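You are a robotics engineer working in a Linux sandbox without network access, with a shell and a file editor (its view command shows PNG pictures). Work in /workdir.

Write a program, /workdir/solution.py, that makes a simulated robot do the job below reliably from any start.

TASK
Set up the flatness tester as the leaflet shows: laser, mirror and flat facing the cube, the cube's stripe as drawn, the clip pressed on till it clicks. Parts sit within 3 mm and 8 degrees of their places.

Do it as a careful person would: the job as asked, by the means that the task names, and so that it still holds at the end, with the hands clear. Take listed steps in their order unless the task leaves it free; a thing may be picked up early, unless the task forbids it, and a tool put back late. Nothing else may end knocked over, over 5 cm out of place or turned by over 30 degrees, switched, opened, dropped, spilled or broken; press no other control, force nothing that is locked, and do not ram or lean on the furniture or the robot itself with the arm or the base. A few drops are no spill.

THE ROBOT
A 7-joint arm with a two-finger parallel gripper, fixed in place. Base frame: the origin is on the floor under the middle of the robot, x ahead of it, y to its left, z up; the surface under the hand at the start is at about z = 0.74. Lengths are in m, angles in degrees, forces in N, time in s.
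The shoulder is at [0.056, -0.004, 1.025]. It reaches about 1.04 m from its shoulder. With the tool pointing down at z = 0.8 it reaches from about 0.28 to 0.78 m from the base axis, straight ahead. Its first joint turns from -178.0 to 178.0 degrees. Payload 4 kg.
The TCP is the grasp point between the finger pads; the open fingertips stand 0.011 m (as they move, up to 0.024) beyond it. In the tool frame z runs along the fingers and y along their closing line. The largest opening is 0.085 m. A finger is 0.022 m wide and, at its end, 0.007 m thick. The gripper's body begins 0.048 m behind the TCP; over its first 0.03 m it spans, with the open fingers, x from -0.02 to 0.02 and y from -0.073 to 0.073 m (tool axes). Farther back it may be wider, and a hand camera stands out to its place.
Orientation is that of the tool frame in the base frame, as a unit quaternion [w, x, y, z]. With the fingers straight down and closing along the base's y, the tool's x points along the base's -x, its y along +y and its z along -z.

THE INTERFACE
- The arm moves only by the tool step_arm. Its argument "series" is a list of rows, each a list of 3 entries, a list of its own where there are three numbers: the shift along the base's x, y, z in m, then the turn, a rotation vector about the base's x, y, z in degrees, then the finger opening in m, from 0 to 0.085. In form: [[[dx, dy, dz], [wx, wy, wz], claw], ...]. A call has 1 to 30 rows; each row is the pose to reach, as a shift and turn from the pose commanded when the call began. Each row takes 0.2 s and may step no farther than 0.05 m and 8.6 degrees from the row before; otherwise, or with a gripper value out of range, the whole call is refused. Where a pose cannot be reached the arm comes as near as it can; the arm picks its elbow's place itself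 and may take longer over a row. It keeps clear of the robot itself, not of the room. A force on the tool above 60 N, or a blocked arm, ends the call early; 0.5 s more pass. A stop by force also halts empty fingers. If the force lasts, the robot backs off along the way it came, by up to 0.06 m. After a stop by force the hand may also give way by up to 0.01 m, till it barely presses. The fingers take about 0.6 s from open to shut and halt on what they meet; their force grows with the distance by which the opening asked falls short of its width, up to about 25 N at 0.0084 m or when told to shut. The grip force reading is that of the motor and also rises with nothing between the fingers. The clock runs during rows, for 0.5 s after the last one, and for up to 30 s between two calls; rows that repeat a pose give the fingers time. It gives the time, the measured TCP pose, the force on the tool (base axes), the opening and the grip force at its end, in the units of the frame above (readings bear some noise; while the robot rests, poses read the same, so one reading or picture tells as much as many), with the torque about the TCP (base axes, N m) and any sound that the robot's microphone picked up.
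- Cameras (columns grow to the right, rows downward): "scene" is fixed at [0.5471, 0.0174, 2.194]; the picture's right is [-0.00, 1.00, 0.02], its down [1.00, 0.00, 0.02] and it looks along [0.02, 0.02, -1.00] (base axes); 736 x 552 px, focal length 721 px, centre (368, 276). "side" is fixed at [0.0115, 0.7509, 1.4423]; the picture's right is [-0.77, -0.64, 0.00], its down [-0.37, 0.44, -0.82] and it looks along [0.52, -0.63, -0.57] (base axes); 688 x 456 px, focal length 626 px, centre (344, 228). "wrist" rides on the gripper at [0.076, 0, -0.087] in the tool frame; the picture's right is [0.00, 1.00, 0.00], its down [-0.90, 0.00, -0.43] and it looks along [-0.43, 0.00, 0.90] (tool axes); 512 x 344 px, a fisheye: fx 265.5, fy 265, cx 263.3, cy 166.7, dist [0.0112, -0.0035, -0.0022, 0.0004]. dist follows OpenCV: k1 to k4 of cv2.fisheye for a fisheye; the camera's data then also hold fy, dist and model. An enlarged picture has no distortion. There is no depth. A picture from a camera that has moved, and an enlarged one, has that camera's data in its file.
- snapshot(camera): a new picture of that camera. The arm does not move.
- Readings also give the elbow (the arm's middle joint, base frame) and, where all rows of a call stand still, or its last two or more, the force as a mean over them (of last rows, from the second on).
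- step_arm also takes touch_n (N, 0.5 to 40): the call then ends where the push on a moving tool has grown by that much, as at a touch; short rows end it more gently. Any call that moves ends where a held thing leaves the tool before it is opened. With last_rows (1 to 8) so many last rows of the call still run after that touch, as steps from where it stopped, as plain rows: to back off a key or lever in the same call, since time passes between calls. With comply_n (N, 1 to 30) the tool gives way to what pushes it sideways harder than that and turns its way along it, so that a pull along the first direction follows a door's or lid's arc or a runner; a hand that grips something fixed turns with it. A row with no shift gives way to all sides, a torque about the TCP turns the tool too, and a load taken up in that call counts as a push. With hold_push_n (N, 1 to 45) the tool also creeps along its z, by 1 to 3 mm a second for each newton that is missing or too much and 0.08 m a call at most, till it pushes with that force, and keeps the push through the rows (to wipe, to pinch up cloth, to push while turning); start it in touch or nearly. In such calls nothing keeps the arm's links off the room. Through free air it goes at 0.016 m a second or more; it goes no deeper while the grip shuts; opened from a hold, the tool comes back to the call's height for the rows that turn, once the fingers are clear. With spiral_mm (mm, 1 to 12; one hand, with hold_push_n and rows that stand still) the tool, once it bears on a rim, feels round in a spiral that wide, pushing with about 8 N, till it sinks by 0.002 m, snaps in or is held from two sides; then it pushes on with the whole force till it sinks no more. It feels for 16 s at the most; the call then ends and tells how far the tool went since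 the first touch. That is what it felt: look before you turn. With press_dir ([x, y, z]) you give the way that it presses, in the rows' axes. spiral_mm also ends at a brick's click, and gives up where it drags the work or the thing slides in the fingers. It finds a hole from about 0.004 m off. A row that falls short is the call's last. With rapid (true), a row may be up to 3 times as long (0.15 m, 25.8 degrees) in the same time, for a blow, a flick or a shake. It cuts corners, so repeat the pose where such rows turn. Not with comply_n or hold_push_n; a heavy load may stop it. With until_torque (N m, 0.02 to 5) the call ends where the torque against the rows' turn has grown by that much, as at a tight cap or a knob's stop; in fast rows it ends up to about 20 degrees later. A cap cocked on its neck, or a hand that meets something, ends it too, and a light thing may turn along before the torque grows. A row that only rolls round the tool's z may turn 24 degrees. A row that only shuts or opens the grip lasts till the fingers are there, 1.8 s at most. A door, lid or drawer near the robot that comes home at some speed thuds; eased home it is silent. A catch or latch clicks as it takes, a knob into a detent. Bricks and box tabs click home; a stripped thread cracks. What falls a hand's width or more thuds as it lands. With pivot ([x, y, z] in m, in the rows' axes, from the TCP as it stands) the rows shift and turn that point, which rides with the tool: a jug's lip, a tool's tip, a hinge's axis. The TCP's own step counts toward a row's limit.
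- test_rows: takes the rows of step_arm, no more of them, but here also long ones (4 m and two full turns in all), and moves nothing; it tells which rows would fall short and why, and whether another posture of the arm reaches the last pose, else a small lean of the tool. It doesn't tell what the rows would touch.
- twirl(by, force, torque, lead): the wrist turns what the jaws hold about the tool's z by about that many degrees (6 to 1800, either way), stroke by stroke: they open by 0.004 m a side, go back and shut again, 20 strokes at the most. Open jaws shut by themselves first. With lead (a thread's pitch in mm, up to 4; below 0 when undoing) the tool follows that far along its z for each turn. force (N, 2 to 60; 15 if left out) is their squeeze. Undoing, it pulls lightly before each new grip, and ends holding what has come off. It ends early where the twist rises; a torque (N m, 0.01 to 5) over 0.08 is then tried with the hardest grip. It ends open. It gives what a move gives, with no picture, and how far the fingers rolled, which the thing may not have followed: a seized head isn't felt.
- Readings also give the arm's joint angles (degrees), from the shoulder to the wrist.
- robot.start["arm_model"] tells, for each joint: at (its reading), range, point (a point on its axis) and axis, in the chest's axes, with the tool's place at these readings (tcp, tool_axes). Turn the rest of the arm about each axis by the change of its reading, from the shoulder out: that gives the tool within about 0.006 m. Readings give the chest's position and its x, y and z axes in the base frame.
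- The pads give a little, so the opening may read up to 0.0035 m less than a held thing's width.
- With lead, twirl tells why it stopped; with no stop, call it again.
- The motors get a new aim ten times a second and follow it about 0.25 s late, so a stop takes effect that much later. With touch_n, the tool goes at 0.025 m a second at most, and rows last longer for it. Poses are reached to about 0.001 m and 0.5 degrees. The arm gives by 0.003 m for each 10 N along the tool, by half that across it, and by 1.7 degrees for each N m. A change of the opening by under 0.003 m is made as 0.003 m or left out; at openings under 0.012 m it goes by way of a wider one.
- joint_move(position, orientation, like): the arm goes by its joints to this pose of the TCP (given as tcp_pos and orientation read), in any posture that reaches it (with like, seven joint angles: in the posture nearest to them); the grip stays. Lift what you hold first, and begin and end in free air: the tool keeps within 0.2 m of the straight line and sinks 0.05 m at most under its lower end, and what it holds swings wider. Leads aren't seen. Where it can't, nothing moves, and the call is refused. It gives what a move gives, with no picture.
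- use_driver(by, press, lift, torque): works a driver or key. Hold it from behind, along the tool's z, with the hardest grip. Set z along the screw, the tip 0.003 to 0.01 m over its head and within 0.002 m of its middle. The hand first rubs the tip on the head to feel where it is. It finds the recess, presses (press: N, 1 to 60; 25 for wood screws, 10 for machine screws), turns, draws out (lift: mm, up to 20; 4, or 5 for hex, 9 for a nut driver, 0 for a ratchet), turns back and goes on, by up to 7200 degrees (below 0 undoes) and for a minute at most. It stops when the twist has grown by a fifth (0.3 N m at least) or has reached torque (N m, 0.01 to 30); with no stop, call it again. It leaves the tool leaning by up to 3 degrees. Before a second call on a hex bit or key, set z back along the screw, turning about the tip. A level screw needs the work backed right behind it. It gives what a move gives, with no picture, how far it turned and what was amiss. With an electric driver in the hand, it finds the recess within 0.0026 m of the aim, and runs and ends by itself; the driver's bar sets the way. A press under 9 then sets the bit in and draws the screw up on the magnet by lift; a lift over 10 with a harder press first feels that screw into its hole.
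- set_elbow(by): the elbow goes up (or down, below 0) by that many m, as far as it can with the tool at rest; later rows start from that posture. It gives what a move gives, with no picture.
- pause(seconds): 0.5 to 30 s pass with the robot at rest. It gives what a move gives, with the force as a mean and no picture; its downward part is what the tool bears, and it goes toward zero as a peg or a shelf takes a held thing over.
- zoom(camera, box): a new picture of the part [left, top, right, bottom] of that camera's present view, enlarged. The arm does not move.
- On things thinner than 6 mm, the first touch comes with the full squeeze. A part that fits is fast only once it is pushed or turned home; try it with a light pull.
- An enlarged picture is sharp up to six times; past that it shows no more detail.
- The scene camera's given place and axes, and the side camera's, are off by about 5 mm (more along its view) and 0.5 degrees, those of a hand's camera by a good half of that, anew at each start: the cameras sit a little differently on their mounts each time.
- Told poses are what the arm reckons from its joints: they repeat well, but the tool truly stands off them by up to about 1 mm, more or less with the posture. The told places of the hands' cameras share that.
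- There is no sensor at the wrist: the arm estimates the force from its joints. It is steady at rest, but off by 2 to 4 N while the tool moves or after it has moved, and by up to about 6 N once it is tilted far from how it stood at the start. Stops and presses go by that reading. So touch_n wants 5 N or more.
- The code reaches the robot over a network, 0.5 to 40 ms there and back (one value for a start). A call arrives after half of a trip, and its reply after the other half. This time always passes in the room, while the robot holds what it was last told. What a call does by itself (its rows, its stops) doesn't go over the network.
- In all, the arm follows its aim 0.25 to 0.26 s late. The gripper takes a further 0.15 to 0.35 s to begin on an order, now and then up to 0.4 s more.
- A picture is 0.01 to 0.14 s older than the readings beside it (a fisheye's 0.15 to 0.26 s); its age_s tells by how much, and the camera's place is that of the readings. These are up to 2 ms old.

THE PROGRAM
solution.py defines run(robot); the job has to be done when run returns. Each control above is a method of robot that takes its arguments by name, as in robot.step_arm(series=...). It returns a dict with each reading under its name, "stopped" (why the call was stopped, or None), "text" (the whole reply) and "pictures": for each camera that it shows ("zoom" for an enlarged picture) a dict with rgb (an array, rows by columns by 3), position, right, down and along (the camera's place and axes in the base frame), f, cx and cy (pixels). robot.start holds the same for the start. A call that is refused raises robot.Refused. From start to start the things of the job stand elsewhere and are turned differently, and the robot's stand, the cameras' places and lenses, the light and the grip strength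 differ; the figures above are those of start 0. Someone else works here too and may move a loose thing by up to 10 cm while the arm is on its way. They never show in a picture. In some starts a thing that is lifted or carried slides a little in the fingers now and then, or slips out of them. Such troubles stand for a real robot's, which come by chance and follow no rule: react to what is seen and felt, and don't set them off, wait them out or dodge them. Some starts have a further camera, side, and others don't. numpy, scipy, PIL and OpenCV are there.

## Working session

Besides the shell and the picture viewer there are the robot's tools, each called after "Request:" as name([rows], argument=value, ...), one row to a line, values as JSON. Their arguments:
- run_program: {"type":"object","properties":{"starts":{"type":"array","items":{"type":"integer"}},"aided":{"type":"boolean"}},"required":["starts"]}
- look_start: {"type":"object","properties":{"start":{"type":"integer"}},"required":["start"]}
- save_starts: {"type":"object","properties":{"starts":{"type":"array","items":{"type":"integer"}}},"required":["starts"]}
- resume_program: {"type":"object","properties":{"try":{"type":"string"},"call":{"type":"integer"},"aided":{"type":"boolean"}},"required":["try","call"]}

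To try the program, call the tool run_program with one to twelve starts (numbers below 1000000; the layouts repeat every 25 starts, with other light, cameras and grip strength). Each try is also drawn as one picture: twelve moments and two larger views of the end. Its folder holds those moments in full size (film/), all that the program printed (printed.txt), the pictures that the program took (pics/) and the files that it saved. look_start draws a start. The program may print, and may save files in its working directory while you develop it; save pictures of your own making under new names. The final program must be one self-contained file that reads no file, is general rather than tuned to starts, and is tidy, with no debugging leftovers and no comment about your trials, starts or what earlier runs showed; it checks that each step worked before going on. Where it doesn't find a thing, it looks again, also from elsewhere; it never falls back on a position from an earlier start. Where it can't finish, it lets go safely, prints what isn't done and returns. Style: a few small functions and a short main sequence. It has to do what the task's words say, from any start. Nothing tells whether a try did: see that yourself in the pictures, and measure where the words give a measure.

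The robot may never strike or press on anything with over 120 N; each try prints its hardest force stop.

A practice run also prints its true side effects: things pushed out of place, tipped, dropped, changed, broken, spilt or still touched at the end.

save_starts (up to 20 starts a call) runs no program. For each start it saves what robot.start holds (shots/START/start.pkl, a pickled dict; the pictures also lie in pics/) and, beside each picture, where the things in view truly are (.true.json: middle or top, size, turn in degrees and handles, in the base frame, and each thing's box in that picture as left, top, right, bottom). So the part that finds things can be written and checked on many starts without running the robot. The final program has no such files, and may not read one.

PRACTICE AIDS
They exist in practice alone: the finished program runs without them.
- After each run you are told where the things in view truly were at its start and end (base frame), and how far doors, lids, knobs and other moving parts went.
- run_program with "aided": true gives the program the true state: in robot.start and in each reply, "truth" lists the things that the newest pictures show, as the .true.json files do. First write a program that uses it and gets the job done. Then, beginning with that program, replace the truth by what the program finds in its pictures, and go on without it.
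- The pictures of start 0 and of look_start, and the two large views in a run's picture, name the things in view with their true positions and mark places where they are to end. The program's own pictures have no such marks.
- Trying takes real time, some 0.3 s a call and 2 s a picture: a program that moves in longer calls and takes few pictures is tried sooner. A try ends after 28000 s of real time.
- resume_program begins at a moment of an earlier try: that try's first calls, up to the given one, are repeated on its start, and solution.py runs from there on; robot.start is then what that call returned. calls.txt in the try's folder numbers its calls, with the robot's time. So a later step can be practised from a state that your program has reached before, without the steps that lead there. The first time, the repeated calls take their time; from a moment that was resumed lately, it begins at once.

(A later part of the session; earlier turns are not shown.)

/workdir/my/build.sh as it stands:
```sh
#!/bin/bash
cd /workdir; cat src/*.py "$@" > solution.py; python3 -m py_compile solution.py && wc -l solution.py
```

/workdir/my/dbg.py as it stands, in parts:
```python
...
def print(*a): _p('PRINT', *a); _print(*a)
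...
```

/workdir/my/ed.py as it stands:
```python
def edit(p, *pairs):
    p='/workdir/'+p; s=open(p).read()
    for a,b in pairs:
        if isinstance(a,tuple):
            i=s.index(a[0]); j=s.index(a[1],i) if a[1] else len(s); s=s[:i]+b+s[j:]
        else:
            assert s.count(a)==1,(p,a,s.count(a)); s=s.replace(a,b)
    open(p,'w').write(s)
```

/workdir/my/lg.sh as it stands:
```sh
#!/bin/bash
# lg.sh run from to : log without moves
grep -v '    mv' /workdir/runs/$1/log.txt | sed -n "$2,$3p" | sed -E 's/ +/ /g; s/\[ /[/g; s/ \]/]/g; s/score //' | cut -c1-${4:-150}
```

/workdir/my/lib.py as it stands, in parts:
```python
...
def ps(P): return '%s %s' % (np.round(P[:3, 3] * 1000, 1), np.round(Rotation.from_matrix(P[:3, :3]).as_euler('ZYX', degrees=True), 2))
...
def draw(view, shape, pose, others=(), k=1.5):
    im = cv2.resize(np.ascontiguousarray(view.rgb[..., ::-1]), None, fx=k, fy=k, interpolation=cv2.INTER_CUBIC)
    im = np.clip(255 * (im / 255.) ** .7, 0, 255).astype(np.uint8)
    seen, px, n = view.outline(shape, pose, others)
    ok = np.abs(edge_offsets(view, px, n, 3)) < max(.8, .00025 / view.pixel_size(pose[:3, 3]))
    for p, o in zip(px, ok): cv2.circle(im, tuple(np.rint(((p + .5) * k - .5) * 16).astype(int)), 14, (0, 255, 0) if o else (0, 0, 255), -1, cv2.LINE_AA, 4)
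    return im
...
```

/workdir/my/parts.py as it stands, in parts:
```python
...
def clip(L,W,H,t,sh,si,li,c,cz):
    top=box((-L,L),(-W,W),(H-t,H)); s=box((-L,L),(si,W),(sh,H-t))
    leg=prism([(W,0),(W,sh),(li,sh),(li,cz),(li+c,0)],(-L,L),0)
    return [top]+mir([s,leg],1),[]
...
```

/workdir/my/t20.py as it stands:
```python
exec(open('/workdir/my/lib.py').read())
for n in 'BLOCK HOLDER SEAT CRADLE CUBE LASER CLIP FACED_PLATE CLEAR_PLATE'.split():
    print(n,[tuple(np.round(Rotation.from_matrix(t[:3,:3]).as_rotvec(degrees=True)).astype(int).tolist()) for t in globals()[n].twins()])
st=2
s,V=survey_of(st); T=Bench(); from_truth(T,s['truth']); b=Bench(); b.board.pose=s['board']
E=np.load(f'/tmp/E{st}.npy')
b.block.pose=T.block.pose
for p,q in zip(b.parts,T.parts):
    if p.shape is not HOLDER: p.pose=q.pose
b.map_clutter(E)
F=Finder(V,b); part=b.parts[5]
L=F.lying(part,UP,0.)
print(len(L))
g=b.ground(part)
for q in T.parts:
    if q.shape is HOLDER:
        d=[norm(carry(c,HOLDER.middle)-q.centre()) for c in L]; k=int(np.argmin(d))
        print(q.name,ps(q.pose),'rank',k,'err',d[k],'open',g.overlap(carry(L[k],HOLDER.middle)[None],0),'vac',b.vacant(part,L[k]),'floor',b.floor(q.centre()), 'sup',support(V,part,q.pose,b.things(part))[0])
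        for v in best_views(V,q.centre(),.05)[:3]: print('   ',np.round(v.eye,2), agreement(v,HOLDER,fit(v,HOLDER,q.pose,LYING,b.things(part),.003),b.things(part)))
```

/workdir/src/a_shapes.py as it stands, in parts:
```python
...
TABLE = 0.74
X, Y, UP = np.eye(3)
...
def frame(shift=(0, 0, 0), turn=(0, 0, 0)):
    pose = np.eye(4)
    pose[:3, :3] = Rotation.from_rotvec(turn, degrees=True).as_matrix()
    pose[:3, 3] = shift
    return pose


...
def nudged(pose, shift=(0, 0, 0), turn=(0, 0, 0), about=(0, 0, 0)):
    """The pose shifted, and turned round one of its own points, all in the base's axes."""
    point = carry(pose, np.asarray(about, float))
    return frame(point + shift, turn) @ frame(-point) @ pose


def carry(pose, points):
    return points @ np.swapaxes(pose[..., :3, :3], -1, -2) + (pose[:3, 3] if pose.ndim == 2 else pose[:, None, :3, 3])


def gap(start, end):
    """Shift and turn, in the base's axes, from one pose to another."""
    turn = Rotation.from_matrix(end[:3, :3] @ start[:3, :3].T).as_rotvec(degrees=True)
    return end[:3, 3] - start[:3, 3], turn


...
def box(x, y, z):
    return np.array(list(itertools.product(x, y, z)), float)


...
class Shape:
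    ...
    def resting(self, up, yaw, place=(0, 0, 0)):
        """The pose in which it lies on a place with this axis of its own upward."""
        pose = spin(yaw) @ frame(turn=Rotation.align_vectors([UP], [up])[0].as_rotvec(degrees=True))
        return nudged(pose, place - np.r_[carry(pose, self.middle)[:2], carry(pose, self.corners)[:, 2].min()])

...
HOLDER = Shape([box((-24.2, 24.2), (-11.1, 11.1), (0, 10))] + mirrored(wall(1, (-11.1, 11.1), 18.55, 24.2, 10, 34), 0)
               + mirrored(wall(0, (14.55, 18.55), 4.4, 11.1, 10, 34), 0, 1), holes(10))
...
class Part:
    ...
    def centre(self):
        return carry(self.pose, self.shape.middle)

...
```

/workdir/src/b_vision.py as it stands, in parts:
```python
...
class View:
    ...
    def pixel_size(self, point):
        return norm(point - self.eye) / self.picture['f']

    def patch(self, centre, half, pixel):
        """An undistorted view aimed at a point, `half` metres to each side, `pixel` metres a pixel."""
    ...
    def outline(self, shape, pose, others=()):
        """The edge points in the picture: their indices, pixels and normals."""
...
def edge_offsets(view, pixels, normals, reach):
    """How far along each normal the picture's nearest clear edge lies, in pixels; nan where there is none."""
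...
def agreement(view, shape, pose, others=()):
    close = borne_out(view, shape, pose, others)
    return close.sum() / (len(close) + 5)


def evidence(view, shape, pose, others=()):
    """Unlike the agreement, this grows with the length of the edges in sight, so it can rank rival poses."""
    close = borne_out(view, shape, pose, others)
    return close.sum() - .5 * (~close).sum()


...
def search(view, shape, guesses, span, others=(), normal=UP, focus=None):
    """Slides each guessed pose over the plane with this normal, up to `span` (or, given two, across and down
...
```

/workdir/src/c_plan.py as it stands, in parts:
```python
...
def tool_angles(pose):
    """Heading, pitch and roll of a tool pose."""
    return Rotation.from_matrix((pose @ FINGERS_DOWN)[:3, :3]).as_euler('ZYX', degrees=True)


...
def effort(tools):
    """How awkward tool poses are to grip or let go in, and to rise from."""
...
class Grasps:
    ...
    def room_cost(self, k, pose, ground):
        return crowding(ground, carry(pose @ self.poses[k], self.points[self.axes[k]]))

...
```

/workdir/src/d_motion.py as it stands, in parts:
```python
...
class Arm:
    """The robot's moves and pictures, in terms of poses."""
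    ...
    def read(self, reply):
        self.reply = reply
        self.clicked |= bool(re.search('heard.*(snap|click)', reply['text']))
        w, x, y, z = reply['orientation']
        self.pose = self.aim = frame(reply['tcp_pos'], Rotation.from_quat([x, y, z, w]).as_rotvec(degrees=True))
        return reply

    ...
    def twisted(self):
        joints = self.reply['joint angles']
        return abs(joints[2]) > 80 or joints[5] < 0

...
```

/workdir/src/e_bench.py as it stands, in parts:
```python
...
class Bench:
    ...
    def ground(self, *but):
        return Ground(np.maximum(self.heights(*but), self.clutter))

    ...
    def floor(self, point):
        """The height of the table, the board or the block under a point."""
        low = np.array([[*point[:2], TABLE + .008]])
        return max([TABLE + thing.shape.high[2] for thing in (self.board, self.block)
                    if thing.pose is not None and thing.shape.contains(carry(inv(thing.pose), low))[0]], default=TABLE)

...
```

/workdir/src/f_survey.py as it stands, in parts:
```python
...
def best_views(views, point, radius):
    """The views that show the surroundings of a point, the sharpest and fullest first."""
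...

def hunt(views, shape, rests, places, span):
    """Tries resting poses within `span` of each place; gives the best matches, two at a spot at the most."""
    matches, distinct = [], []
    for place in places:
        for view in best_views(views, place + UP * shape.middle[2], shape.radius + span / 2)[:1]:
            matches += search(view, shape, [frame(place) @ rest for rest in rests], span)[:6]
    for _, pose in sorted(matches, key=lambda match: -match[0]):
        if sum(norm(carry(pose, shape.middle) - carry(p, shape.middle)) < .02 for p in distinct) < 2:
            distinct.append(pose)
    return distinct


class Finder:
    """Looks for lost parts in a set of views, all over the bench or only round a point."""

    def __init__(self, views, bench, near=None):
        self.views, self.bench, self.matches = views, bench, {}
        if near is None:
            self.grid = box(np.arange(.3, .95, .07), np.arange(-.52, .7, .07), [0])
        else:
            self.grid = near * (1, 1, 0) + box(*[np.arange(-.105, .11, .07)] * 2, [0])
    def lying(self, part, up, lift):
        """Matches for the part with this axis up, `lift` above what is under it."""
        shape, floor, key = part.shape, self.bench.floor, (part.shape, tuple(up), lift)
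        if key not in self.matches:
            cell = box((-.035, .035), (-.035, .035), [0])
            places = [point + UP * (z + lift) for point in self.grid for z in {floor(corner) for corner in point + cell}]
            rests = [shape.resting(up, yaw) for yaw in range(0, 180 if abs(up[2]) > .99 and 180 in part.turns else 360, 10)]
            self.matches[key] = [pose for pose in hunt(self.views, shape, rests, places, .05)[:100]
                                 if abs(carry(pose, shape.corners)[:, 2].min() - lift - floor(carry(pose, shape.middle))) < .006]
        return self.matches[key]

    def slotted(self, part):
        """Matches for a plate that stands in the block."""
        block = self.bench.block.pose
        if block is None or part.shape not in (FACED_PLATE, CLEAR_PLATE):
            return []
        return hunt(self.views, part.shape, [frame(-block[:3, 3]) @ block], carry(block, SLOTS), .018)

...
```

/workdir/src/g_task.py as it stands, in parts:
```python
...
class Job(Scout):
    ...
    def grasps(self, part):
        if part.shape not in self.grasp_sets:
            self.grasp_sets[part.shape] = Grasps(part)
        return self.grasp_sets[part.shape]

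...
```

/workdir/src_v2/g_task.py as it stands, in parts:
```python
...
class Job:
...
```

```bash
cd /workdir; cat >> my/t20.py <<'E'
q=T.parts[6]
ims=[]
rests=[HOLDER.resting(UP,y) for y in range(0,180,10)]
for place in F.grid:
    if norm((place-q.centre())[:2],np.inf)<.055:
        place=place+UP*TABLE
        v=best_views(V,place+UP*HOLDER.middle[2],HOLDER.radius+.025)[0]
        m=search(v,HOLDER,[frame(place)@r for r in rests],.05)
        print(place,v.eye)
        for sc,p in m[:7]: print('  %.2f'%sc,ps(p))
        print('  true',search(v,HOLDER,[q.pose],.004)[0][0], search(v,HOLDER,[nudged(q.pose,turn=UP*4)],.004)[0][0])
        ims.append(draw(v.patch(place,.12,.0006),HOLDER,m[0][1]))
cv2.imwrite('/tmp/o.png',np.hstack(ims))
E
time python3 my/t20.py | tail -40
```

```text
CUBE [(0, 0, 0), (0, 0, 90), (90, 0, 0), (0, 90, 0), (0, -90, 0), (-90, 0, 0), (69, -69, -69), (69, -69, 69), (69, 69, 69), (-69, 69, 69), (180, 0, 0), (127, 127, 0)]
LASER [(0, 0, 0), (0, 0, 180), (90, 0, 0), (0, 127, 127)]
CLIP [(0, 0, 0), (180, 0, 0)]
FACED_PLATE [(0, 0, 0), (0, 0, 180), (180, 0, 0), (0, 180, 0)]
CLEAR_PLATE [(0, 0, 0), (180, 0, 0)]
85
flat holder [ 772. -285.  740.] [93.  0.  0.] rank 2 err 0.0012631384409244682 open 0.016000001907348627 vac True floor 0.74 sup 0.613487537034067
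    [ 0.7  -0.32  1.14] 0.7222222222222222
    [ 0.61 -0.25  1.14] 0.7461139896373057
    [ 0.66 -0.    1.14] 0.46629213483146065
mirror holder [ 614. -155.  740.] [66.  0.  0.] rank 35 err 0.011193969447943136 open 0.019000022888183588 vac True floor 0.74 sup 0.6213609986853704
    [ 0.55 -0.1   1.14] 0.7362637362637363
    [ 0.61 -0.25  1.14] 0.6705202312138728
    [ 0.46 -0.32  1.14] 0.6079545454545454
screen holder [548. -43. 740.] [-82.   0.   0.] rank 3 err 0.0008810250329915276 open 0.019000022888183588 vac True floor 0.74 sup 0.6465815354367487
    [ 0.55 -0.1   1.14] 0.7206703910614525
    [0.44 0.03 1.14] 0.5845410628019324
    [ 0.4  -0.19  1.14] 0.6714285714285714
lens holder [ 658. -234.  740.] [100.   0.   0.] rank 0 err 0.0005612791404152291 open 0.019000022888183588 vac True floor 0.74 sup 0.621935857121267
    [ 0.61 -0.25  1.14] 0.7165775401069518
    [ 0.55 -0.1   1.14] 0.58
    [ 0.46 -0.32  1.14] 0.755
[ 0.58 -0.17  0.74] [ 0.55 -0.1   1.14]
  0.40 [ 613.5 -156.2  740. ] [70.  0.  0.]
  0.40 [ 614.6 -156.4  740. ] [60.  0.  0.]
  0.30 [ 622.4 -146.4  740. ] [160.   0.   0.]
  0.30 [ 609.8 -153.5  740. ] [80.  0.  0.]
  0.28 [ 622.2 -147.4  740. ] [170.   0.   0.]
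  0.25 [ 612.  -159.1  740. ] [50.  0.  0.]
  0.24 [ 623.  -135.2  740. ] [0. 0. 0.]
  true 0.559546172618866 0.46906784176826477
[ 0.65 -0.17  0.74] [ 0.61 -0.25  1.14]
  0.37 [ 614.7 -155.9  740. ] [70.  0.  0.]
  0.34 [ 613.8 -155.5  740. ] [60.  0.  0.]
  0.32 [ 662.5 -148.3  740. ] [90.  0.  0.]
  0.31 [ 670.8 -161.7  740. ] [0. 0. 0.]
  0.28 [ 709.1 -150.2  740. ] [100.   0.   0.]
  0.28 [ 685.5 -161.4  740. ] [170.   0.   0.]
  0.28 [ 691. -153.  740.] [80.  0.  0.]
  true 0.49297815561294556 0.3915657103061676
real	0m18.985s
user	0m19.145s
sys	0m0.116s
```

View /tmp/o.png

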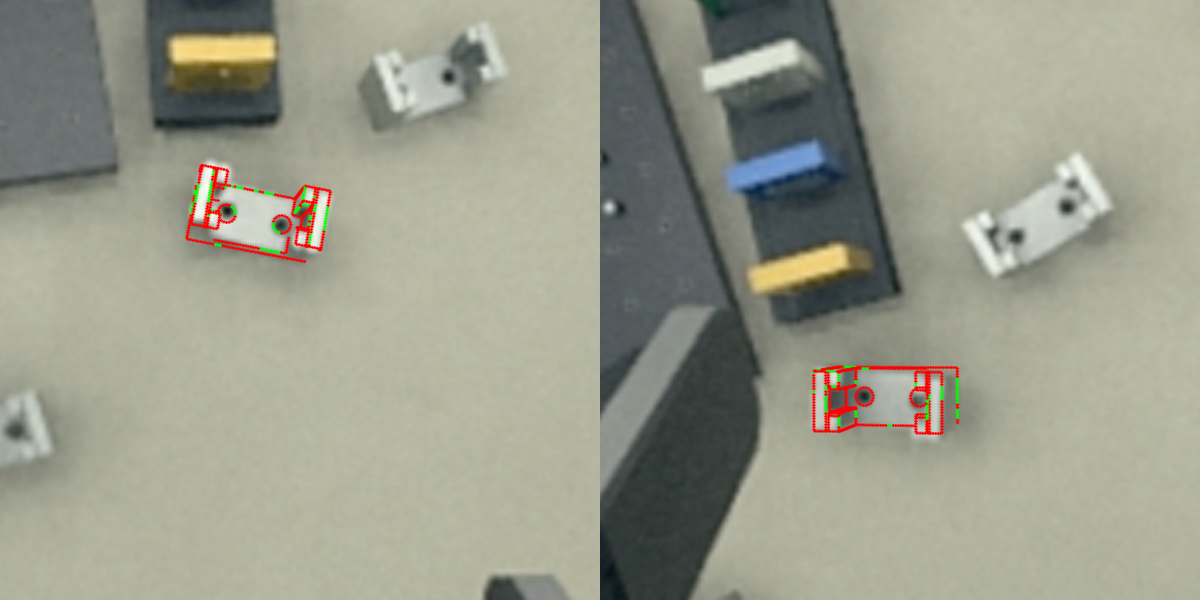

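```bash
cd /workdir; python3 - <<'E'
exec(open('my/ed.py').read())
edit('src/f_survey.py',
(('def hunt(','class Finder'),'''def hunt(views, shape, rests, places, span, possible=lambda pose: True):
    """Tries resting poses within `span` of each place; gives the best matches, two at a spot at the most."""
    matches, distinct = [], []
    for place in places:
        for view in best_views(views, place + UP * shape.middle[2], shape.radius + span / 2)[:1]:
            found = search(view, shape, [frame(place) @ rest for rest in rests], span)
            matches += [match for match in found[:8] if possible(match[1])]
    for _, pose in sorted(matches, key=lambda match: -match[0])[:400]:
        if sum(norm(carry(pose, shape.middle) - carry(p, shape.middle)) < .02 for p in distinct) < 2:
            distinct.append(pose)
    return distinct


'''),
(('        shape, floor, key =','    def slotted'),'''        shape, floor, key = part.shape, self.bench.floor, (part.shape, tuple(up), lift)

        def borne(pose):
            return abs(carry(pose, shape.corners)[:, 2].min() - lift - floor(carry(pose, shape.middle))) < .006

        if key not in self.matches:
            cell = box((-.035, .035), (-.035, .035), [0])
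            places = [point + UP * (z + lift) for point in self.grid for z in {floor(corner) for corner in point + cell}]
            rests = [shape.resting(up, yaw) for yaw in range(0, 180 if abs(up[2]) > .99 and 180 in part.turns else 360, 10)]
            self.matches[key] = hunt(self.views, shape, rests, places, .05, borne)
        return self.matches[key]

'''))
edit('src/d_motion.py',('abs(joints[2]) > 80','abs(joints[2]) > 45'))
E
cat > my/dbg.py <<'E'


# ======== dev logging
import time as _t, pickle as _pk, sys as _sys
np.set_printoptions(precision=2, suppress=True, linewidth=200)
_T0 = _t.time(); _N = [0]; _LOG = []
_print = print
_OUT = open('log.txt', 'w')
_MAXT = 5
def _p(*a): _print('[%4d]' % (_t.time() - _T0), *a, flush=True, file=_OUT)
def _ps(P): return '%s %s' % (np.round(P[:3, 3] * 1000, 1), np.round(Rotation.from_matrix(P[:3, :3]).as_euler('ZYX', degrees=True), 1))
_follow = Arm.follow
def follow(self, poses, **o):
    r = _follow(self, poses, **o); s, t = gap(poses[-1], self.pose); R = self.reply
    extra = [l for l in R['text'].split('\n') if l.split(':')[0] not in ('mean force', "joints allow a turn about the tool's z of", 'clock','tcp_pos','orientation','force','wrist_torque','grip_width','finger_force','joint angles','elbow','chest position','chest axes')]
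    _p('   mv%d' % len(poses), np.round(self.pose[:3, 3] * 1000, 1), np.round(tool_angles(self.pose)).astype(int), 'e', np.round(s * 1000, 1), '%.1f' % norm(t), 'F', R['force'], 'w%.1f' % (R['grip_width'] * 1000), 'J', np.round(R['joint angles']).astype(int), 't%d' % R['clock'], o or '', [l[:110] for l in extra] or '')
    return r
Arm.follow = follow
_NAMES = {id(v): k for k, v in list(globals().items()) if isinstance(v, Shape)}
def _draw(view, shape, pose, others, name):
    im = cv2.resize(np.ascontiguousarray(view.rgb[..., ::-1]), None, fx=1.5, fy=1.5, interpolation=cv2.INTER_CUBIC)
    im = np.clip(255 * (im / 255.) ** .7, 0, 255).astype(np.uint8)
    seen, px, n = view.outline(shape, pose, others)
    ok = np.abs(edge_offsets(view, px, n, 3)) < max(.8, .00025 / view.pixel_size(pose[:3, 3]))
    for p, o in zip(px, ok): cv2.circle(im, tuple(np.rint(((p + .5) * 1.5 - .5) * 16).astype(int)), 14, (0, 255, 0) if o else (0, 0, 255), -1, cv2.LINE_AA, 4)
    cv2.imwrite(name, im)
def _note(caller, view, shape, start, pose, others):
    _N[0] += 1; nm = _NAMES.get(id(shape), '?')
    d = carry(pose, shape.middle) - carry(start, shape.middle); score = agreement(view, shape, pose, others)
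    _p(' fit#%d' % _N[0], caller, nm, 'score %.2f/%d' % (score, evidence(view, shape, pose, others)), _ps(pose), 'moved', np.round(d * 1000, 1), np.round(gap(start, pose)[1], 1))
    _draw(view, shape, pose, others, 'f%03d_%s_%s.jpg' % (_N[0], caller, nm))
    _LOG.append(dict(n=_N[0], caller=caller, name=nm, pic=view.picture, cam=view.pose, start=start, pose=pose, score=score, others=[(_NAMES.get(id(s)), p) for s, p in others], blinds=[(s.solids, p) for s, p in view.blinds]))
_measure = measure
def measure(view, shape, guesses, span, slack, others=(), **k):
    pose = _measure(view, shape, guesses, span, slack, others, **k); caller = _sys._getframe(1).f_code.co_name
    if caller != 'measure_leaning': _note(caller, view, shape, guesses[len(guesses) // 2], pose, others)
    return pose
_ml = measure_leaning
def measure_leaning(view, shape, start, span, others):
    pose = _ml(view, shape, start, span, others); _note('lean', view, shape, start, pose, others); return pose
def _trace(cls, *names):
    for name in names:
        def make(f, name):
            def g(self, *a, **k):
                _p(name.upper(), *[x.name for x in a if isinstance(x, Part)])
                r = f(self, *a, **k)
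                if name in ('identify', 'find'): _p(' ->', name, r, _ps(a[0].pose), 'unsure' * a[0].unsure)
                if name == 'measure_held': _p(' -> held', r, _ps(self.in_hand))
                if name == 'untwist': _p(' -> J', self.reply['joint angles'])
                return r
            return g
        setattr(cls, name, make(getattr(cls, name), name))
_trace(Job, 'pick', 'insert', 'set_down', 'put_down', 'release', 'install', 'find_board', 'press', 'survey', 'free_hand', 'find', 'identify', 'look_around', 'take_stock', 'measure_held')
_trace(Arm, 'untwist')
_plan = Job.plan
def plan(self, part):
    r = _plan(self, part); g = self.grasps(part); k = r[0]; gr = self.bench.ground(part)
    _p(' plan', part.name, 'axis', g.axes[k], 'costs %.1f' % g.costs[k], [('%.1f' % effort(P @ g.poses[k:k + 1])[0], float(g.room_cost(k, P, gr)), np.round(tool_angles(P @ g.poses[k])).tolist()) for P in (part.pose, r[1])], 'tcp', np.round(g.poses[k][:3, 3] * 1000, 1), _ps(r[1]), r[2:])
    return r
Job.plan = plan
_TR = [0]
class _Enough(BaseException): pass
def print(*a):
    _p('PRINT', *a); _print(*a); _TR[0] += 1
    if _TR[0] > _MAXT: raise _Enough()
_eh = edge_heights; _S = [0]; _JOB = []
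def edge_heights(views):
    E = _eh(views); _S[0] += 1; b = _JOB[0].bench
    _pk.dump(dict(views=[dict(pic=v.picture, cam=v.pose, tool=v.blinds[0][1], fingers=v.blinds[0][0].solids) for v in views], edges=E,
                  parts={p.name: (p.pose, p.last_seen, p.fitted) for p in (b.board, b.block, *b.parts)}), open('survey%d.pkl' % _S[0], 'wb'))
    return E
_init = Job.__init__
def init(self, robot): _JOB.append(self); _init(self, robot)
Job.__init__ = init
_run = run
def run(robot):
    try: _run(robot)
    except _Enough: _print('enough')
    finally:
        _pk.dump(_LOG, open('fits.pkl', 'wb'))
        if _JOB: b = _JOB[0].bench; _pk.dump({p.name: (p.pose, p.last_seen, p.fitted) for p in (b.board, b.block, *b.parts)}, open('end.pkl', 'wb'))
E
my/build.sh my/dbg.py; python3 my/t20.py | grep rank
```

```text
1481 solution.py
flat holder [ 772. -285.  740.] [93.  0.  0.] rank 2 err 0.0012631384409244682 open 0.016000001907348627 vac True floor 0.74 sup 0.613487537034067
mirror holder [ 614. -155.  740.] [66.  0.  0.] rank 4 err 0.001311936165286528 open 0.019000022888183588 vac True floor 0.74 sup 0.6213609986853704
screen holder [548. -43. 740.] [-82.   0.   0.] rank 3 err 0.0008810250329915276 open 0.019000022888183588 vac True floor 0.74 sup 0.6465815354367487
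lens holder [ 658. -234.  740.] [100.   0.   0.] rank 0 err 0.0005612791404152291 open 0.019000022888183588 vac True floor 0.74 sup 0.621935857121267
```

Request:
run_program(starts=[0,3])

```text
start 0: the program crashed; ended at 114 s after 55 calls; force stops 0; side effects: none; picture: runs/014_start0/film.png
truly, at the start (base frame, m): breadboard middle [0.466, 0.089, 0.752], turned 149.0 degrees; slotted holder middle [0.395, -0.151, 0.757], turned 130.0 degrees; gold flat middle [0.573, -0.115, 0.768], turned -86.0 degrees; slotted holder middle [0.696, 0.024, 0.757], turned 72.0 degrees; blue lens middle [0.61, -0.112, 0.768], turned -86.0 degrees; slotted holder middle [0.556, -0.193, 0.757], turned -87.0 degrees; white screen middle [0.648, -0.11, 0.768], turned -86.0 degrees; slotted holder middle [0.739, -0.191, 0.757], turned -45.0 degrees; green mirror middle [0.686, -0.107, 0.768], turned -86.0 degrees; cube seat middle [0.681, 0.112, 0.753], turned -77.0 degrees; splitter cube middle [0.673, 0.305, 0.752], turned -22.0 degrees; laser cradle middle [0.589, 0.315, 0.756], turned -68.0 degrees; laser middle [0.652, 0.48, 0.752], turned 48.0 degrees; laser clip middle [0.515, 0.318, 0.749], turned 153.0 degrees; slotted block middle [0.629, -0.111, 0.749], turned -86.0 degrees
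truly, at the end (base frame, m): breadboard middle [0.466, 0.089, 0.752], turned 149.0 degrees; slotted holder middle [0.395, -0.151, 0.757], turned 130.0 degrees; gold flat middle [0.573, -0.115, 0.768], turned -86.0 degrees; slotted holder middle [0.696, 0.024, 0.757], turned 72.0 degrees; blue lens middle [0.61, -0.112, 0.768], turned -86.0 degrees; slotted holder middle [0.556, -0.193, 0.757], turned -87.0 degrees; white screen middle [0.648, -0.11, 0.768], turned -86.0 degrees; slotted holder middle [0.739, -0.191, 0.757], turned -45.0 degrees; green mirror middle [0.686, -0.107, 0.768], turned -86.0 degrees; cube seat middle [0.681, 0.112, 0.753], turned -77.0 degrees; splitter cube middle [0.673, 0.305, 0.752], turned -22.0 degrees; laser cradle middle [0.589, 0.315, 0.756], turned -68.0 degrees; laser middle [0.652, 0.48, 0.752], turned 48.0 degrees; laser clip middle [0.515, 0.318, 0.749], turned 153.0 degrees; slotted block middle [0.629, -0.111, 0.749], turned -86.0 degrees; master disk middle [0.615, -0.34, 0.765], turned 90.0 degrees
Traceback (most recent call last):
  File "solution.py", line 1477, in run
    try: _run(robot)
         ~~~~^^^^^^^
  File "solution.py", line 1387, in run
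    job.take_stock(trouble_at)
    ~~~~~~~~~~~~~~^^^^^^^^^^^^
  File "solution.py", line 1446, in g
    r = f(self, *a, **k)
  File "solution.py", line 1157, in take_stock
    self.find(part, overview)
    ~~~~~~~~~^^^^^^^^^^^^^^^^
  File "solution.py", line 1446, in g
    r = f(self, *a, **k)
  File "solution.py", line 1096, in find
    found = self.identify(part)
  File "solution.py", line 1447, in g
    if name in ('identify', 'find'): _p(' ->', name, r, _ps(a[0].pose), 'unsure' * a[0].unsure)
                                                                        ~~~~~~~~~^~~~~~~~~~~~~
TypeError: can't multiply sequence by non-int of type 'numpy.bool'

start 3: the program crashed; ended at 120 s after 56 calls; force stops 0; side effects: none; picture: runs/014_start3/film.png
truly, at the start (base frame, m): breadboard middle [0.682, 0.102, 0.752], turned -88.0 degrees; slotted holder middle [0.507, 0.087, 0.757], turned -102.0 degrees; gold flat middle [0.623, -0.113, 0.768], turned -87.0 degrees; slotted holder middle [0.497, -0.159, 0.757], turned -155.0 degrees; blue lens middle [0.661, -0.111, 0.768], turned -87.0 degrees; slotted holder middle [0.555, -0.228, 0.757], turned 167.0 degrees; white screen middle [0.699, -0.109, 0.768], turned -87.0 degrees; slotted holder middle [0.768, -0.188, 0.757], turned 151.0 degrees; green mirror middle [0.737, -0.107, 0.768], turned -87.0 degrees; cube seat middle [0.592, 0.455, 0.753], turned 89.0 degrees; splitter cube middle [0.503, 0.358, 0.752], turned 74.0 degrees; laser cradle middle [0.444, 0.051, 0.756], turned 109.0 degrees; laser middle [0.766, 0.389, 0.752], turned 169.0 degrees; laser clip middle [0.764, 0.326, 0.749], turned 125.0 degrees; slotted block middle [0.68, -0.11, 0.749], turned -87.0 degrees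; disk rest middle [0.555, -0.305, 0.752], turned 90.0 degrees
truly, at the end (base frame, m): breadboard middle [0.682, 0.102, 0.752], turned -88.0 degrees; slotted holder middle [0.507, 0.087, 0.757], turned -102.0 degrees; gold flat middle [0.623, -0.113, 0.768], turned -87.0 degrees; slotted holder middle [0.497, -0.159, 0.757], turned -155.0 degrees; blue lens middle [0.661, -0.111, 0.768], turned -87.0 degrees; slotted holder middle [0.555, -0.228, 0.757], turned 167.0 degrees; white screen middle [0.699, -0.109, 0.768], turned -87.0 degrees; slotted holder middle [0.768, -0.188, 0.757], turned 151.0 degrees; green mirror middle [0.737, -0.107, 0.768], turned -87.0 degrees; cube seat middle [0.592, 0.455, 0.753], turned 89.0 degrees; splitter cube middle [0.503, 0.358, 0.752], turned 74.0 degrees; laser cradle middle [0.444, 0.051, 0.756], turned 109.0 degrees; laser middle [0.766, 0.389, 0.752], turned 169.0 degrees; laser clip middle [0.764, 0.326, 0.749], turned 125.0 degrees; slotted block middle [0.68, -0.11, 0.749], turned -87.0 degrees; master disk middle [0.665, -0.34, 0.765], turned 90.0 degrees
Traceback (most recent call last):
  File "solution.py", line 1477, in run
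    try: _run(robot)
         ~~~~^^^^^^^
  File "solution.py", line 1387, in run
    job.take_stock(trouble_at)
    ~~~~~~~~~~~~~~^^^^^^^^^^^^
  File "solution.py", line 1446, in g
    r = f(self, *a, **k)
  File "solution.py", line 1157, in take_stock
    self.find(part, overview)
    ~~~~~~~~~^^^^^^^^^^^^^^^^
  File "solution.py", line 1446, in g
    r = f(self, *a, **k)
  File "solution.py", line 1096, in find
    found = self.identify(part)
  File "solution.py", line 1447, in g
    if name in ('identify', 'find'): _p(' ->', name, r, _ps(a[0].pose), 'unsure' * a[0].unsure)
                                                                        ~~~~~~~~~^~~~~~~~~~~~~
TypeError: can't multiply sequence by non-int of type 'numpy.bool'
```

```bash
cd /workdir; sed -i "s/'unsure' \* a\[0\].unsure/'unsure' * bool(a[0].unsure)/" my/dbg.py; my/build.sh my/dbg.py; my/lg.sh 014_start0 1 40
```

```text
1481 solution.py
[0] FREE_HAND
[3] UNTWIST
[7] -> J [21.1, -6.1, -19.3, 118.2, 0.0, 47.5, -5.8]
[7] TAKE_STOCK
[7] SURVEY
[52] FIND_BOARD
[60] fit#1 sight_board BOARD 0.98/673 [464.6 83. 740.3] [148.4 -0.5 0.4] moved [-7.4 -3.7 1.5] [0.8 0.3 179.6]
[63] fit#2 sight_board BOARD 0.96/589 [466. 83.9 737.1] [148.6 -0.1 0.8] moved [1.4 0.9 -3.2] [-0.8 -1. -179.7]
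[67] fit#3 sight_board BOARD 0.97/672 [470.3 83.8 739.5] [148.3 0.4 0.6] moved [4.2 -0. 2.4] [-0.1 1.1 179.6]
[71] fit#4 sight_board BOARD 0.95/553 [469.9 88.3 736.7] [148.6 0.7 0.1] moved [-0.5 4.4 -2.8] [0.8 -0.7 -179.7]
[75] fit#5 sight_board BOARD 0.97/589 [466.3 93. 736.5] [148.6 0.2 -0.7] moved [-3.7 4.6 -0.2] [-0.9 -0.8 180.]
[78] fit#6 sight_board BOARD 0.98/670 [467. 94.8 739.8] [148.4 0.2 -0.4] moved [0.8 1.8 3.3] [-0.6 -0.3 179.8]
[93] FIND slotted block
[107] IDENTIFY slotted block
[123] fit#7 locate BLOCK 0.82/207 [629. -110.5 738.6] [-86.4 0. -0.1] moved [-0.3 1.1 -1.6] [0. 0. 0.]
[126] fit#8 locate BLOCK 0.83/215 [629.1 -111.7 739.2] [-86.6 0. -0.2] moved [0.2 -1.3 0.6] [0. 0.1 -0.2]
```

Request:
run_program(starts=[0,3])

```text
start 0: the program ran to its end; ended at 808 s after 360 calls; force stops 0; side effects: none; picture: runs/015_start0/film.png
truly, at the start (base frame, m): breadboard middle [0.466, 0.089, 0.752], turned 149.0 degrees; slotted holder middle [0.395, -0.151, 0.757], turned 130.0 degrees; gold flat middle [0.573, -0.115, 0.768], turned -86.0 degrees; slotted holder middle [0.696, 0.024, 0.757], turned 72.0 degrees; blue lens middle [0.61, -0.112, 0.768], turned -86.0 degrees; slotted holder middle [0.556, -0.193, 0.757], turned -87.0 degrees; white screen middle [0.648, -0.11, 0.768], turned -86.0 degrees; slotted holder middle [0.739, -0.191, 0.757], turned -45.0 degrees; green mirror middle [0.686, -0.107, 0.768], turned -86.0 degrees; cube seat middle [0.681, 0.112, 0.753], turned -77.0 degrees; splitter cube middle [0.673, 0.305, 0.752], turned -22.0 degrees; laser cradle middle [0.589, 0.315, 0.756], turned -68.0 degrees; laser middle [0.652, 0.48, 0.752], turned 48.0 degrees; laser clip middle [0.515, 0.318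, 0.749], turned 153.0 degrees; slotted block middle [0.629, -0.111, 0.749], turned -86.0 degrees
truly, at the end (base frame, m): breadboard middle [0.466, 0.089, 0.752], turned 149.0 degrees; slotted holder middle [0.477, 0.164, 0.773], turned 149.0 degrees; gold flat middle [0.404, 0.044, 0.789], turned 149.0 degrees; slotted holder middle [0.373, 0.145, 0.773], turned -121.0 degrees; blue lens middle [0.494, 0.071, 0.789], turned -121.0 degrees; slotted holder middle [0.404, 0.044, 0.773], turned 149.0 degrees; white screen middle [0.477, 0.165, 0.789], turned -32.0 degrees; slotted holder middle [0.494, 0.071, 0.773], turned -121.0 degrees; green mirror middle [0.374, 0.145, 0.789], turned 60.0 degrees; cube seat middle [0.44, 0.104, 0.769], turned -32.0 degrees; splitter cube middle [0.441, 0.104, 0.788], turned -32.0 degrees; laser cradle middle [0.55, 0.038, 0.772], turned 149.0 degrees; laser middle [0.547, 0.039, 0.788], turned 149.0 degrees; laser clip middle [0.55, 0.038, 0.79], turned 148.0 degrees; slotted block middle [0.629, -0.111, 0.749], turned -86.0 degrees
The flatness tester is set up.

start 3: the program ran to its end; ended at 756 s after 300 calls; force stops 0; side effects: none; picture: runs/015_start3/film.png
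truly, at the start (base frame, m): breadboard middle [0.682, 0.102, 0.752], turned -88.0 degrees; slotted holder middle [0.507, 0.087, 0.757], turned -102.0 degrees; gold flat middle [0.623, -0.113, 0.768], turned -87.0 degrees; slotted holder middle [0.497, -0.159, 0.757], turned -155.0 degrees; blue lens middle [0.661, -0.111, 0.768], turned -87.0 degrees; slotted holder middle [0.555, -0.228, 0.757], turned 167.0 degrees; white screen middle [0.699, -0.109, 0.768], turned -87.0 degrees; slotted holder middle [0.768, -0.188, 0.757], turned 151.0 degrees; green mirror middle [0.737, -0.107, 0.768], turned -87.0 degrees; cube seat middle [0.592, 0.455, 0.753], turned 89.0 degrees; splitter cube middle [0.503, 0.358, 0.752], turned 74.0 degrees; laser cradle middle [0.444, 0.051, 0.756], turned 109.0 degrees; laser middle [0.766, 0.389, 0.752], turned 169.0 degrees; laser clip middle [0.764, 0.326, 0.749], turned 125.0 degrees; slotted block middle [0.68, -0.11, 0.749], turned -87.0 degrees; disk rest middle [0.555, -0.305, 0.752], turned 90.0 degrees
truly, at the end (base frame, m): breadboard middle [0.682, 0.102, 0.752], turned -88.0 degrees; slotted holder middle [0.507, 0.087, 0.757], turned -102.0 degrees; gold flat middle [0.623, -0.113, 0.768], turned -87.0 degrees; slotted holder middle [0.497, -0.159, 0.757], turned -155.0 degrees; blue lens middle [0.661, -0.111, 0.768], turned -87.0 degrees; slotted holder middle [0.555, -0.228, 0.757], turned 167.0 degrees; white screen middle [0.699, -0.109, 0.768], turned -87.0 degrees; slotted holder middle [0.768, -0.188, 0.757], turned 151.0 degrees; green mirror middle [0.737, -0.107, 0.768], turned -87.0 degrees; cube seat middle [0.683, 0.072, 0.769], turned 92.0 degrees; splitter cube middle [0.683, 0.072, 0.788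], turned 92.0 degrees; laser cradle middle [0.677, 0.199, 0.772], turned 92.0 degrees; laser middle [0.678, 0.196, 0.788], turned -87.0 degrees; laser clip middle [0.851, 0.329, 0.749], turned -104.0 degrees; slotted block middle [0.68, -0.11, 0.749], turned -87.0 degrees; master disk middle [0.665, -0.34, 0.765], turned 90.0 degrees
Looking again: stopped in row 17: the held thing left the tool; the commanded pose is now the measured one
Looking again: there is no room to grip the clip
Looking again: there is no room to grip the clip
Looking again: there is no room to grip the clip
Looking again: there is no room to grip the clip
Looking again: there is no room to grip the clip
enough
```

```bash
cd /workdir; grep -v '    mv' runs/015_start3/log.txt | grep -n 'INSTALL\|PRINT\|SURVEY' ; my/lg.sh 015_start3 1 400 | sed -n '/INSTALL clip/,$p' | head -70
```

```text
5:[  10] SURVEY
102:[ 466] INSTALL cradle
114:[ 483] INSTALL seat
119:[ 495] PRINT Looking again: stopped in row 17: the held thing left the tool; the commanded pose is now the measured one
130:[ 538] INSTALL cube
142:[ 554] INSTALL laser
178:[ 609] INSTALL clip
179:[ 621] PRINT Looking again: there is no room to grip the clip
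185:[ 631] INSTALL clip
186:[ 642] PRINT Looking again: there is no room to grip the clip
192:[ 654] INSTALL clip
193:[ 665] PRINT Looking again: there is no room to grip the clip
197:[ 671] SURVEY
212:[ 755] INSTALL clip
213:[ 767] PRINT Looking again: there is no room to grip the clip
221:[ 781] INSTALL clip
222:[ 793] PRINT Looking again: there is no room to grip the clip
[609] INSTALL clip
[621] PRINT Looking again: there is no room to grip the clip
[621] FREE_HAND
[625] TAKE_STOCK
[627] fit#68 sight_board BOARD 0.95/556 [681.8 102.4 740.] [-87.4 0.1 0.] moved [0.7 1.1 0.2] [0.1 -0. 0.1]
[629] fit#69 locate LASER 0.69/178 [678.2 200.5 775.6] [-86.9 0. -0.1] moved [-0.5 0.7 -0.6] [-0. 0. 0.1]
[631] fit#70 locate CRADLE 0.92/333 [677.8 199.7 756.6] [-87.3 0.1 -0.1] moved [0.1 0.1 0.] [0.1 0.1 0.1]
[631] INSTALL clip
[642] PRINT Looking again: there is no room to grip the clip
[642] FREE_HAND
[647] TAKE_STOCK
[649] fit#71 sight_board BOARD 0.95/560 [681.9 102.2 739.4] [-87.3 0.1 0.] moved [0.8 0.9 -0.3] [0.1 -0. 0.1]
[652] fit#72 locate LASER 0.73/198 [678.8 199.6 775.8] [-87. 0. -0.1] moved [0.6 -0.9 0.2] [0. 0. -0.1]
[654] fit#73 locate CRADLE 0.92/305 [677.6 199.9 756.3] [-87.3 0.1 -0.1] moved [-0.2 0.2 -0.3] [0. 0. -0.]
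[654] INSTALL clip
[665] PRINT Looking again: there is no room to grip the clip
[665] FREE_HAND
[669] TAKE_STOCK
[671] fit#74 sight_board BOARD 0.95/558 [682.3 101.9 740.1] [-87.3 0.1 0.] moved [1.2 0.6 0.3] [0.1 -0. 0.2]
[671] SURVEY
[726] fit#75 locate BLOCK 0.96/211 [680.6 -109.4 738.7] [93.6 0.1 -0.1] moved [-0.1 1. -0.8] [-0.1 -0.1 -0.1]
[727] fit#76 locate FACED_PLATE 0.92/192 [623.9 -113.2 745.7] [-86.4 -0.1 0.1] moved [-0.1 -0.3 0.3] [-0.2 -0.1 0.2]
[730] fit#77 locate FACED_PLATE 0.95/140 [737.7 -107.1 745.3] [-86.5 0.2 0.2] moved [-0.2 -0.8 0.3] [0.1 -0. 0.]
[731] fit#78 locate CLEAR_PLATE 0.92/190 [700.2 -108.3 746.4] [-86.6 0.5 0.2] moved [0.3 0.4 1.2] [0.3 0.2 0.2]
[733] fit#79 locate CLEAR_PLATE 0.81/144 [661.5 -111.1 745.3] [-86.5 0.1 -0.2] moved [-0.3 -0.5 0.1] [0. 0.2 -0.1]
[735] fit#80 locate SEAT 0.87/215 [683.1 71.2 755.2] [-87.4 -0.2 -0.1] moved [0. -0.7 0.1] [-0.2 0.1 0.1]
[737] fit#81 locate LASER 0.76/225 [678.2 198.9 775.5] [-87. -0.1 -0.7] moved [-0.5 -0.7 -0.3] [-0.1 0.5 0.1]
[739] fit#82 locate CRADLE 0.85/259 [677.6 200.2 757.] [-87.3 0. -0.1] moved [0. 0.3 0.7] [-0.1 0. -0.]
[741] fit#83 locate CUBE 0.97/230 [683.2 72.3 775.4] [-87.3 0.2 0.] moved [0. -0. 0.3] [0.1 -0.1 0.]
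[745] fit#84 locate CLIP 0.90/254 [858.5 316.1 748.7] [-40.4 -89.5 -20.8] moved [-0.5 -0.6 0.3] [-0.2 -0. -0.3]
[748] fit#85 locate HOLDER 0.85/437 [496.6 -158.9 739.1] [-154.7 0. -0.] moved [0.2 0.2 0.5] [-0.1 -0.1 0.2]
[750] fit#86 locate HOLDER 0.78/317 [555.1 -228.6 740.3] [167.5 0.3 0.1] moved [0.3 -0.1 1.4] [-0.1 -0.3 0.1]
[753] fit#87 locate HOLDER 0.89/468 [507.4 87.7 739.1] [78.3 -0.2 -0.2] moved [0.3 0.7 0.3] [0. -0.2 0.1]
[755] fit#88 locate HOLDER 0.78/294 [768.3 -188.3 738.8] [151.6 0.2 0.] moved [-0.1 0.3 -0.2] [-0.2 -0.1 0.2]
[755] INSTALL clip
[767] PRINT Looking again: there is no room to grip the clip
[767] FREE_HAND
[771] TAKE_STOCK
[773] fit#89 sight_board BOARD 0.92/534 [682.2 101.4 740.4] [-87.3 0.1 0.1] moved [1.1 0.2 0.6] [0.1 -0.1 0.2]
[776] fit#90 locate BLOCK 0.94/147 [680.8 -109.3 739.4] [93.6 0.1 -0.1] moved [0.2 0.1 0.7] [-0. -0. 0.]
[777] fit#91 locate FACED_PLATE 0.96/128 [738.2 -106.9 745.9] [-86.5 0.1 0.] moved [0.5 0.2 0.6] [-0.1 0.1 -0.]
[779] fit#92 locate CLEAR_PLATE 0.88/159 [699.8 -107.7 745.3] [-86.2 0.1 0.3] moved [-0.4 0.7 -1.] [-0.4 -0.1 0.3]
[781] fit#93 locate HOLDER 0.78/295 [769. -188.7 739.3] [151.5 0.2 -0.] moved [0.7 -0.4 0.5] [-0. -0.1 -0.1]
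[781] INSTALL clip
[793] PRINT Looking again: there is no room to grip the clip
```

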